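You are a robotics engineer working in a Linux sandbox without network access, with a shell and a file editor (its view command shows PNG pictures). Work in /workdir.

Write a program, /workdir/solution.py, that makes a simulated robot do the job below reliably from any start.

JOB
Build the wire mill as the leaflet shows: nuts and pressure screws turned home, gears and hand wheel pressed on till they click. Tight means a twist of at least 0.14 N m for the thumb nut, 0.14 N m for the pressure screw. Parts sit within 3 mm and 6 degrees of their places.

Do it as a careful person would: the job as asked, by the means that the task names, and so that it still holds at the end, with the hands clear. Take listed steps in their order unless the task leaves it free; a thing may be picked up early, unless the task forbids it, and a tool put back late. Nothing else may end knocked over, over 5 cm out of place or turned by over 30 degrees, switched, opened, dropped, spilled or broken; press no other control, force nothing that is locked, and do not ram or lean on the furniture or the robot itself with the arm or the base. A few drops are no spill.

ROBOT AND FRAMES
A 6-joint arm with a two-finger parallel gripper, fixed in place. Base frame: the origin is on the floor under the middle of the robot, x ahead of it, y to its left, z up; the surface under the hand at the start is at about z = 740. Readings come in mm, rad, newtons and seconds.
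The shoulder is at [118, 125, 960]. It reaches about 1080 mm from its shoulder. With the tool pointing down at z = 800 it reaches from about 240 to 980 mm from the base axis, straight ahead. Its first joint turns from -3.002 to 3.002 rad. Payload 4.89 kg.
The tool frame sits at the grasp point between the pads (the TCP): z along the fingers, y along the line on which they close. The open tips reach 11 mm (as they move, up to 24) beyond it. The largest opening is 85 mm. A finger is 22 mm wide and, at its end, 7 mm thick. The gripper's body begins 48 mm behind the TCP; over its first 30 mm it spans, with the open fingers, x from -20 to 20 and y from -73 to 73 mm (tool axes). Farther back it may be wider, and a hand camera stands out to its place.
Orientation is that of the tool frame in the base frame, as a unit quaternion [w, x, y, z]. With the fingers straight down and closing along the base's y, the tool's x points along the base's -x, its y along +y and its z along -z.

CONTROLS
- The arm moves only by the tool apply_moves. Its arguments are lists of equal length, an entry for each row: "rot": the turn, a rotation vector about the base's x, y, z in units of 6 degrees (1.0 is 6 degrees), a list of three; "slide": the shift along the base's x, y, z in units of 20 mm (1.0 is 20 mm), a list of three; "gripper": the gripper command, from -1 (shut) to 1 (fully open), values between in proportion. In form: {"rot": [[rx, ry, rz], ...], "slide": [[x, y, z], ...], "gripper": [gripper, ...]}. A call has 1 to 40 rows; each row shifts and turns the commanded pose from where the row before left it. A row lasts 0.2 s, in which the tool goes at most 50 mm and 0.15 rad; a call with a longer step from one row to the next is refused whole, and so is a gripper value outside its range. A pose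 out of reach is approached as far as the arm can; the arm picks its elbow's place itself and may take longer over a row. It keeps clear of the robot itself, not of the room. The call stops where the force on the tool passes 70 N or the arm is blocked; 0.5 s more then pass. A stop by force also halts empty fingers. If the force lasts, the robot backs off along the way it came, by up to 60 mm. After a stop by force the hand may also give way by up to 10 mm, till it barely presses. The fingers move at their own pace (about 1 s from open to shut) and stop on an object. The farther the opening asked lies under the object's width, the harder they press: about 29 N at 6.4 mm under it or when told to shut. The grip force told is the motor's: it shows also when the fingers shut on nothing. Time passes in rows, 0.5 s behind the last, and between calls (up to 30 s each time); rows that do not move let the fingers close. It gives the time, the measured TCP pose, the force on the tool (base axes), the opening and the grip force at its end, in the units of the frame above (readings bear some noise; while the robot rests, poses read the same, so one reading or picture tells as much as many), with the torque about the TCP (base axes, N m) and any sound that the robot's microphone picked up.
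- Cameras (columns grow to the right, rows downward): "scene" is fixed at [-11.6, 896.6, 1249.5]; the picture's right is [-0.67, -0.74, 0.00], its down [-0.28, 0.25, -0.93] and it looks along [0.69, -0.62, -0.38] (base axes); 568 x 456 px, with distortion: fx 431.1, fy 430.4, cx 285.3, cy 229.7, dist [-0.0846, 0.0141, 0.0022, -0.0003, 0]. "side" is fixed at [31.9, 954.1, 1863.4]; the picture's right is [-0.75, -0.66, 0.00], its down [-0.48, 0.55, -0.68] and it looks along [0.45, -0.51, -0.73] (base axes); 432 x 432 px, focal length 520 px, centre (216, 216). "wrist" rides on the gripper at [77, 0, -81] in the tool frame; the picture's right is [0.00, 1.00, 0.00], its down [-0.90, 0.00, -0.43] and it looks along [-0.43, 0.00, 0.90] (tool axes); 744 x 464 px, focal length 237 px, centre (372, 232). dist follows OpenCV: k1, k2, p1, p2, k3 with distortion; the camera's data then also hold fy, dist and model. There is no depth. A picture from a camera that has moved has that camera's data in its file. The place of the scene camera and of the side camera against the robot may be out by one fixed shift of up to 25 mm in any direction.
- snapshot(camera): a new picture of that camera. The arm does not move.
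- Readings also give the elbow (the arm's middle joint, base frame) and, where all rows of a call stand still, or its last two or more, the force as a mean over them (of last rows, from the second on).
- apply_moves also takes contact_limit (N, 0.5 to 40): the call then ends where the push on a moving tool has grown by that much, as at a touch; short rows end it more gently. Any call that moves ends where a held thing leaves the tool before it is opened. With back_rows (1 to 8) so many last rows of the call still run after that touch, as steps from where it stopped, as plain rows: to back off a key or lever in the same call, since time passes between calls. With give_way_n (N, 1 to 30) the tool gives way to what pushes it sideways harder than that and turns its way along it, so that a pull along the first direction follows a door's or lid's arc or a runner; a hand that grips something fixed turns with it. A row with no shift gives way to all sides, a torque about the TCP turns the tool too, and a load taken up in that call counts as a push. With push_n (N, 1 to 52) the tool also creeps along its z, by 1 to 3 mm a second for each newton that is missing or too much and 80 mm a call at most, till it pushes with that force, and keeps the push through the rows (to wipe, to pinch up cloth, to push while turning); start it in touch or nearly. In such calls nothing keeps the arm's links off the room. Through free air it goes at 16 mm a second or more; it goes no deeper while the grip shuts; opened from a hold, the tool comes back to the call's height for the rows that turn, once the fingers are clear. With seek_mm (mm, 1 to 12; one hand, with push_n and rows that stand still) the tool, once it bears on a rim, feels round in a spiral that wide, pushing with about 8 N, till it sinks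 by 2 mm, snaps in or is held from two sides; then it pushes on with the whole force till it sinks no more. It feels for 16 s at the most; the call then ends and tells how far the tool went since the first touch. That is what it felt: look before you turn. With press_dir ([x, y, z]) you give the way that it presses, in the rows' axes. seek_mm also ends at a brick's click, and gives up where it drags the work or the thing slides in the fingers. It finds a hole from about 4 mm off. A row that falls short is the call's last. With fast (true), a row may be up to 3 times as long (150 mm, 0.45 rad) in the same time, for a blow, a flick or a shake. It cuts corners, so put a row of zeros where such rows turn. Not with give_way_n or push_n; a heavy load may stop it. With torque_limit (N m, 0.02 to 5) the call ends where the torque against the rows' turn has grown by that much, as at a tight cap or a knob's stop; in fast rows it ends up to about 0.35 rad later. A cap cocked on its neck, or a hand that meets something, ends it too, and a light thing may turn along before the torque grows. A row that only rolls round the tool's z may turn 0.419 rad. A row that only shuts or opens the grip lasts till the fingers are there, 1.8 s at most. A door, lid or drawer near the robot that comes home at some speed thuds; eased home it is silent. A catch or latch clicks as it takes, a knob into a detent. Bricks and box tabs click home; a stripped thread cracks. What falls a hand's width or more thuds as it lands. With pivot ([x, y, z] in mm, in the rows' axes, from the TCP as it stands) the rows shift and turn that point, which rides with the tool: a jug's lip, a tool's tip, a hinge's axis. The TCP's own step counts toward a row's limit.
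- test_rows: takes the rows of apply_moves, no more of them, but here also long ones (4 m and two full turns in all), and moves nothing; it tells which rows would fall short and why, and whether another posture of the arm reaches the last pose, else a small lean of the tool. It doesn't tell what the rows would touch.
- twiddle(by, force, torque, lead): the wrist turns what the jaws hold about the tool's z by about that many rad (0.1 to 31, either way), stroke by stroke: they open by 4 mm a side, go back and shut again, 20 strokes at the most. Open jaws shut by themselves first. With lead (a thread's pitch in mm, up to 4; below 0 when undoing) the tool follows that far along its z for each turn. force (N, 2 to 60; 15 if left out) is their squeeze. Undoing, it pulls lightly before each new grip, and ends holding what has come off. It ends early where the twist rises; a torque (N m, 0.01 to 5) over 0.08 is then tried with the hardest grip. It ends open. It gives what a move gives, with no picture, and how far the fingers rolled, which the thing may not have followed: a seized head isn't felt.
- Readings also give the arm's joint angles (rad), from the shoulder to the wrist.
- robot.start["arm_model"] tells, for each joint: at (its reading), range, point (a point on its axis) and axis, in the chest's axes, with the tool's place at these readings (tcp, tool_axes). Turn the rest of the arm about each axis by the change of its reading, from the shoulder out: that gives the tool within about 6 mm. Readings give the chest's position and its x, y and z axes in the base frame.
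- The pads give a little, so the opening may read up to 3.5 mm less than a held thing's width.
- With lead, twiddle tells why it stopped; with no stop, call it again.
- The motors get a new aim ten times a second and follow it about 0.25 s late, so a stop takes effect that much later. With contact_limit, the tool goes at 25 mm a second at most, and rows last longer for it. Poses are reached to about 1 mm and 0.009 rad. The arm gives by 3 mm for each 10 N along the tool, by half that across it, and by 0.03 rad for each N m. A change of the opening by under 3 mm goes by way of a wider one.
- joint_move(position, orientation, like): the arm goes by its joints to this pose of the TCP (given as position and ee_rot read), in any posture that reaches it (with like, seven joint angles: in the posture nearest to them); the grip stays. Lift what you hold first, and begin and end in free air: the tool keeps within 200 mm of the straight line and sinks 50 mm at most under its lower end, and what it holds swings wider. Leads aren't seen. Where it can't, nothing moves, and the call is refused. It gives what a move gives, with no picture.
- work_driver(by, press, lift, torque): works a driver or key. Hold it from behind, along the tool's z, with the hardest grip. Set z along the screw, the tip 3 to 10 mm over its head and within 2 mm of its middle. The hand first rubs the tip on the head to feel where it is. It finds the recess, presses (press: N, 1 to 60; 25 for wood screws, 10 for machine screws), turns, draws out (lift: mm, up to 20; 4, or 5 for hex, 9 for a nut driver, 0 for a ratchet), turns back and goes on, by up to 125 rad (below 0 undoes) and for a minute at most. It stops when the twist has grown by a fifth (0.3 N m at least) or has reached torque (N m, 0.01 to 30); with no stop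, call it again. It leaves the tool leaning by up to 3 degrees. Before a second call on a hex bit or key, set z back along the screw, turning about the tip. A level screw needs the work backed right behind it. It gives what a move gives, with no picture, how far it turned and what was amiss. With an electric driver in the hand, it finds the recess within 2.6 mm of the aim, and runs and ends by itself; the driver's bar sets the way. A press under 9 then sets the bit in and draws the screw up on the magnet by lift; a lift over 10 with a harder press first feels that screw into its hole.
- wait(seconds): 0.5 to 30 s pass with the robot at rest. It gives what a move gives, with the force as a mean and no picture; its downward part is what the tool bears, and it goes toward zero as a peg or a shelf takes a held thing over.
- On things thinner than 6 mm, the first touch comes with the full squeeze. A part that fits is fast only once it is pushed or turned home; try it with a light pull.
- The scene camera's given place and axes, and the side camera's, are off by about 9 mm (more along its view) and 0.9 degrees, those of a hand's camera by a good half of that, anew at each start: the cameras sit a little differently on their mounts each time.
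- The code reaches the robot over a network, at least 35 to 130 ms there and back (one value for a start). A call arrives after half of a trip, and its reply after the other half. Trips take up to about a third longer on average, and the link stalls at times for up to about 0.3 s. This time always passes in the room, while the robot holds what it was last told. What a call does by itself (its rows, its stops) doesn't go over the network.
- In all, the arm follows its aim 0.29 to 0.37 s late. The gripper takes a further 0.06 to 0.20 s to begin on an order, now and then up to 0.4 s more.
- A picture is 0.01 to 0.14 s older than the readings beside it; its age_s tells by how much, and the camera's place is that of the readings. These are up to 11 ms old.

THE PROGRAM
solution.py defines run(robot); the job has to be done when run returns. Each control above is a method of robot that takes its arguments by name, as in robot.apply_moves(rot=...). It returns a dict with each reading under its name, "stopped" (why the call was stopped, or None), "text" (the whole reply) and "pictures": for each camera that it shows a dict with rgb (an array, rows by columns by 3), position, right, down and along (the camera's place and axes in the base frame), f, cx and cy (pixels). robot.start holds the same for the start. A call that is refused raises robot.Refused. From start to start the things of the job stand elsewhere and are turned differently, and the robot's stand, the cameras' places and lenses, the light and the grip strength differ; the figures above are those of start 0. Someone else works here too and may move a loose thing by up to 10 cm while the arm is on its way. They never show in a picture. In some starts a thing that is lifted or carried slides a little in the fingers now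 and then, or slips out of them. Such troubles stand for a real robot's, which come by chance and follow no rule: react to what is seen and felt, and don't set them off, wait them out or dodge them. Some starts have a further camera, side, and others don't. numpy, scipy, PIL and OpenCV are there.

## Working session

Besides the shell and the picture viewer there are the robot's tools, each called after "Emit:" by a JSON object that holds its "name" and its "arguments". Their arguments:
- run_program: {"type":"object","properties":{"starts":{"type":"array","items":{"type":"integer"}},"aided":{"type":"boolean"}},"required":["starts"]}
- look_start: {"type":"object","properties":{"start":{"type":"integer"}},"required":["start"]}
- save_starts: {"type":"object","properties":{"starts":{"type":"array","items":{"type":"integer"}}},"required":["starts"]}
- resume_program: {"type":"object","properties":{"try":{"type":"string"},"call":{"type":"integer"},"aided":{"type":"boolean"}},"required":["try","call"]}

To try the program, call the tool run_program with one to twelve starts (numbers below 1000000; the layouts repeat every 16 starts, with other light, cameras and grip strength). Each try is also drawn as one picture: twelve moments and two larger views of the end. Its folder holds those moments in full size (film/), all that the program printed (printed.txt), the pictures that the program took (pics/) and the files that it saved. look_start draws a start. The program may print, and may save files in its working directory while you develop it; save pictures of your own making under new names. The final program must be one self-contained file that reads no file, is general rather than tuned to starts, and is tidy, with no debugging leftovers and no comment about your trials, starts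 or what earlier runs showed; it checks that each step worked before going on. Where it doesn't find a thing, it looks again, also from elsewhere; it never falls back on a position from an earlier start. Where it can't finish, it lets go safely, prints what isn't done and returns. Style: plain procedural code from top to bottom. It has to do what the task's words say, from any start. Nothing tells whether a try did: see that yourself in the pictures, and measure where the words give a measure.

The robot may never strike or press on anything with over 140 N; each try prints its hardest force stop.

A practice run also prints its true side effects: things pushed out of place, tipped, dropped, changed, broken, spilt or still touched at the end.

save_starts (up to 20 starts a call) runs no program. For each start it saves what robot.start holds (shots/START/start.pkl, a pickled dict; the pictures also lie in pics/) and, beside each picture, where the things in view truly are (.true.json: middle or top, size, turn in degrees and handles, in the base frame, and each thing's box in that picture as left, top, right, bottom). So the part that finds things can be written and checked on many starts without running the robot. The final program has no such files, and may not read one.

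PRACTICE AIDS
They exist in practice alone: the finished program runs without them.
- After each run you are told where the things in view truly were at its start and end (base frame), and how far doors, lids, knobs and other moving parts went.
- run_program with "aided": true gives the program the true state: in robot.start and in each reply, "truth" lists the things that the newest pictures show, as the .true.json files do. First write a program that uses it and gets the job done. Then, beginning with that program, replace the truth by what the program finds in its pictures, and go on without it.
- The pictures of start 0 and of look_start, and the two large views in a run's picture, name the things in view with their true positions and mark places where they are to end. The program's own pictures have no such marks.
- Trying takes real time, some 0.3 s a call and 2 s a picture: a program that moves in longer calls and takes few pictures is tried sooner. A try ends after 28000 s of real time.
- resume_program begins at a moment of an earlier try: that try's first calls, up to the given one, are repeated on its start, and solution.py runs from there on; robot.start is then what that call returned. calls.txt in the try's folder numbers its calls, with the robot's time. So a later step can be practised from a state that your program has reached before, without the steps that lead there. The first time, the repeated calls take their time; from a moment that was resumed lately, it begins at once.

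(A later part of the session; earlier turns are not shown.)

View /workdir/runs/028_start330/film.png

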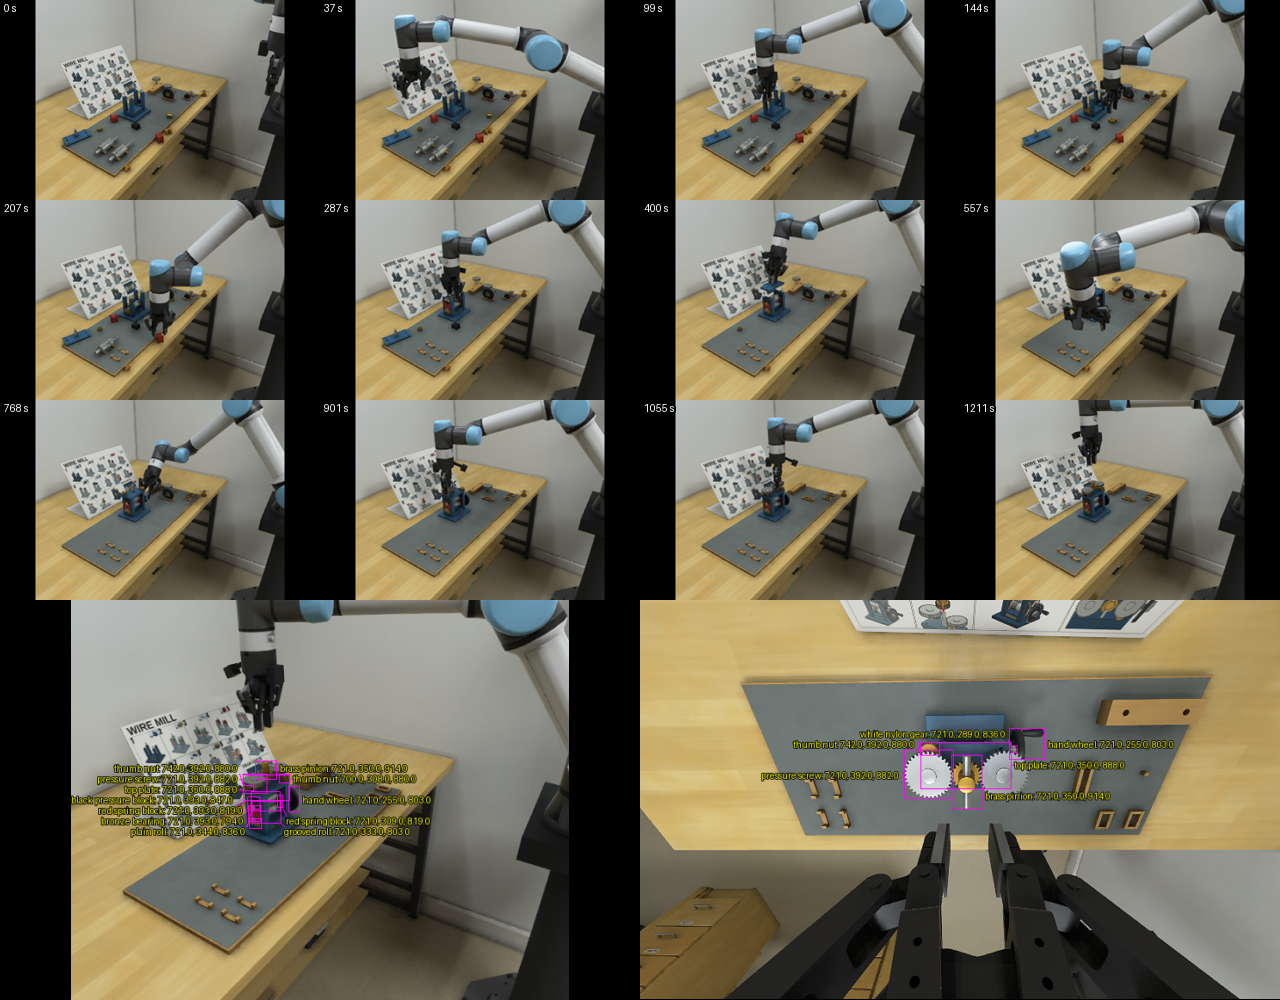

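View /workdir/tmp/ends_027.png

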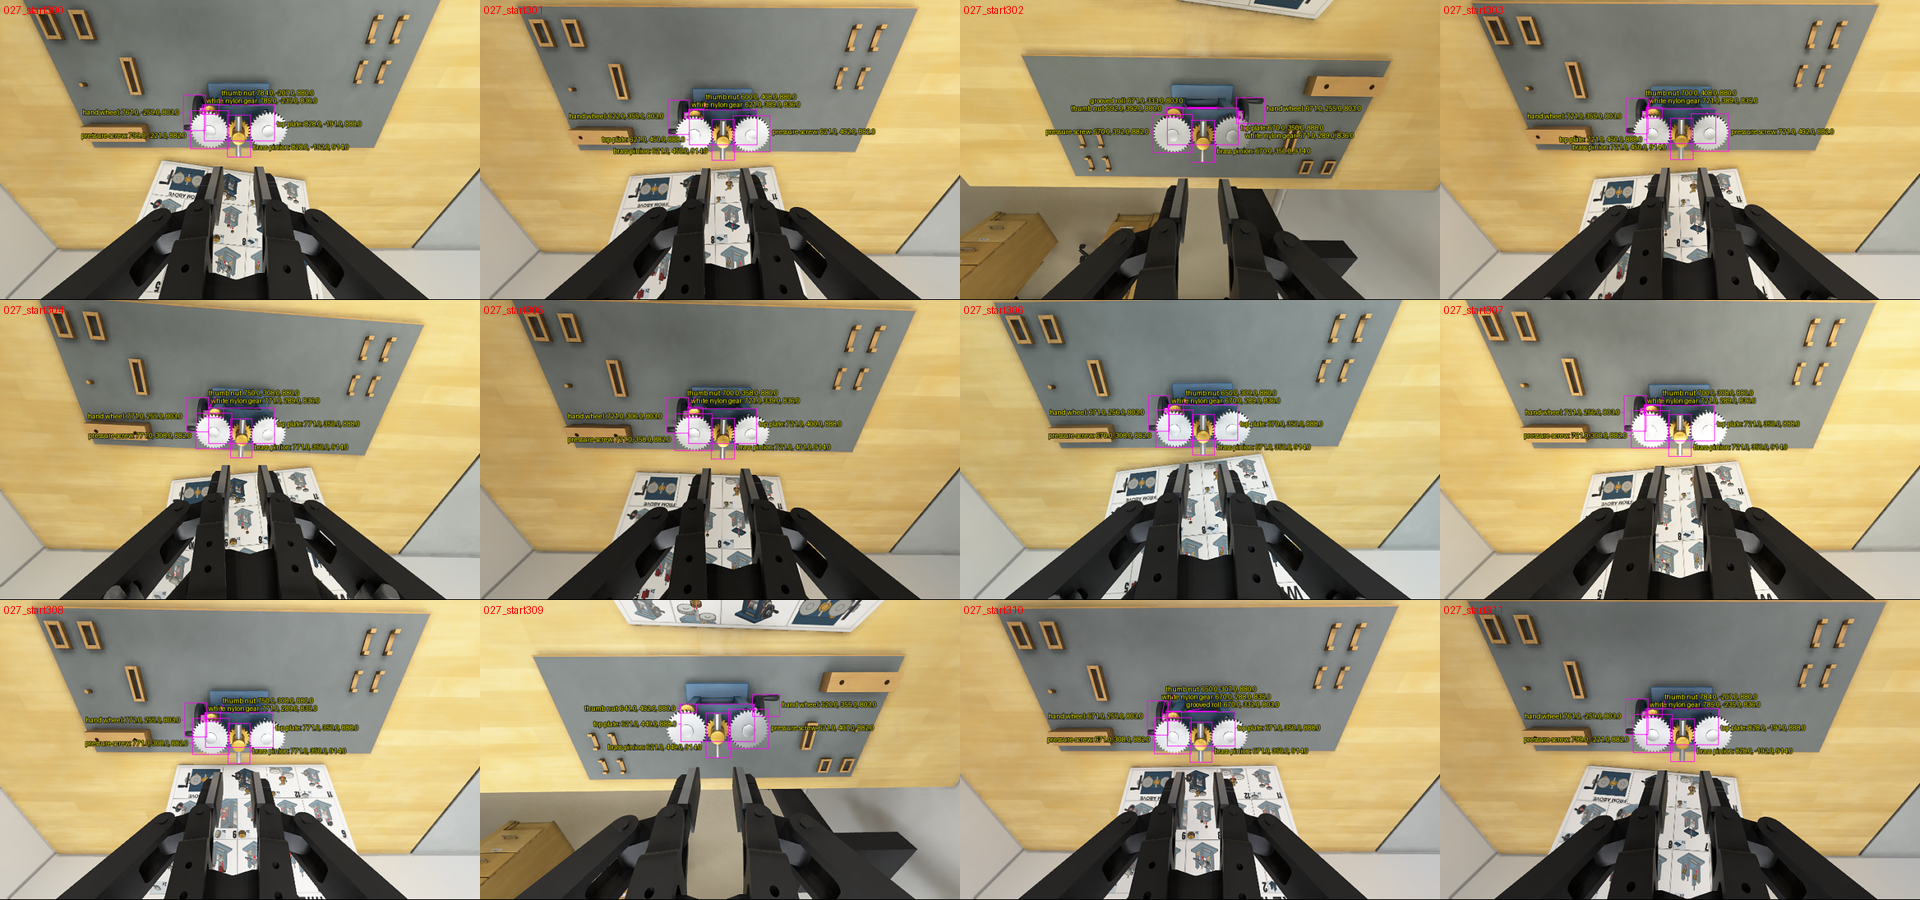

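View /workdir/tmp/ends_028.png

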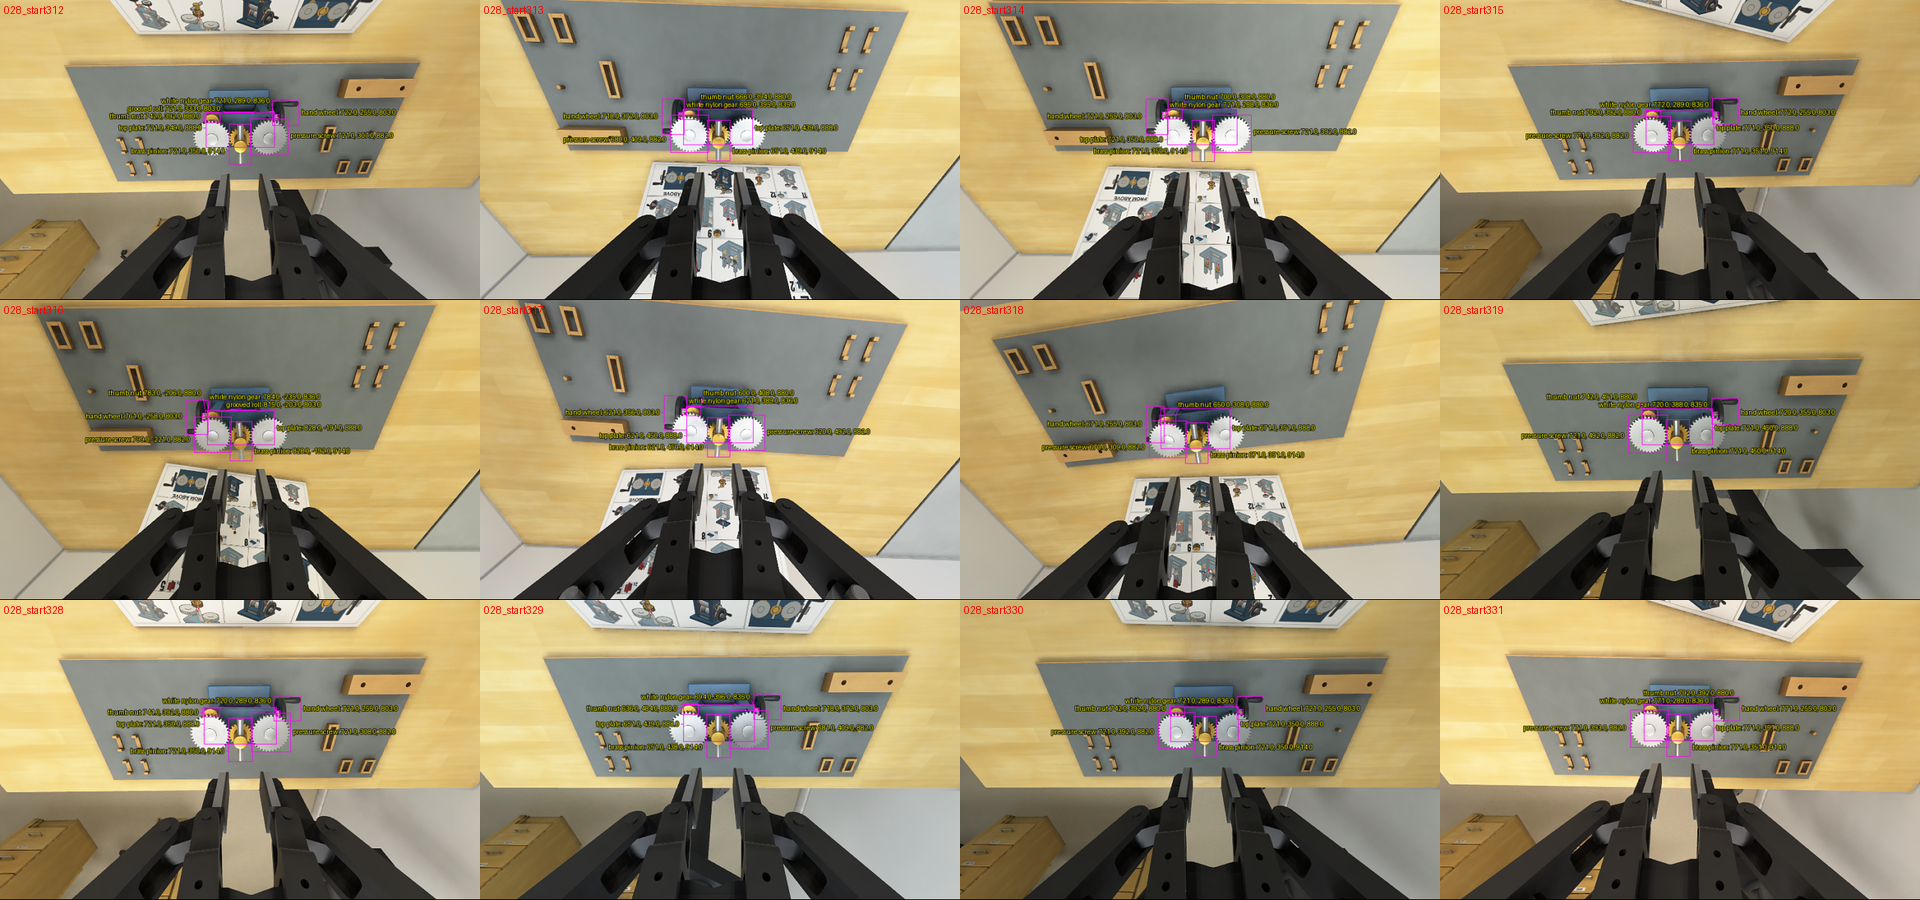

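```bash
cd /workdir && grep -n -i "torque\|TIGHT\|click" solution.py | cut -c1-170; grep -n "^import\|^from\|open(\|truth" solution.py
```

```text
1891:def tighten():
1892:    """Twist with the hardest grip. Returns whether the twist rose to well over what counts as tight."""
1893:    for torque in (0.22, 0.175):
1894:        stopped = take(S.robot.twiddle(by=0.9, torque=torque))
1901:    """Run a nut or a screw down its thread with a grip that slides before it strips, then tighten it."""
1908:    start, tight = pose(place, hand(middle + half)), False
1915:        stopped = roll_to(middle - half, width - 117 / width, torque_limit=0.1)
1922:            tight = tighten()
1923:            if tight:
1928:    if not tight or step.turns < 3.5:
1933:    """Push a gear or the wheel along its shaft with the edges of both fingertips till it clicks."""
1947:        raise Trouble(f"the {step.name} does not click")
2:from functools import cache
3:from itertools import combinations, product
4:from types import SimpleNamespace as Bag
6:import cv2
7:import numpy as np
8:from scipy.linalg import block_diag
9:from scipy.optimize import least_squares
10:from scipy.spatial import ConvexHull
11:from scipy.spatial.distance import cdist
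12:from scipy.spatial.transform import Rotation
```

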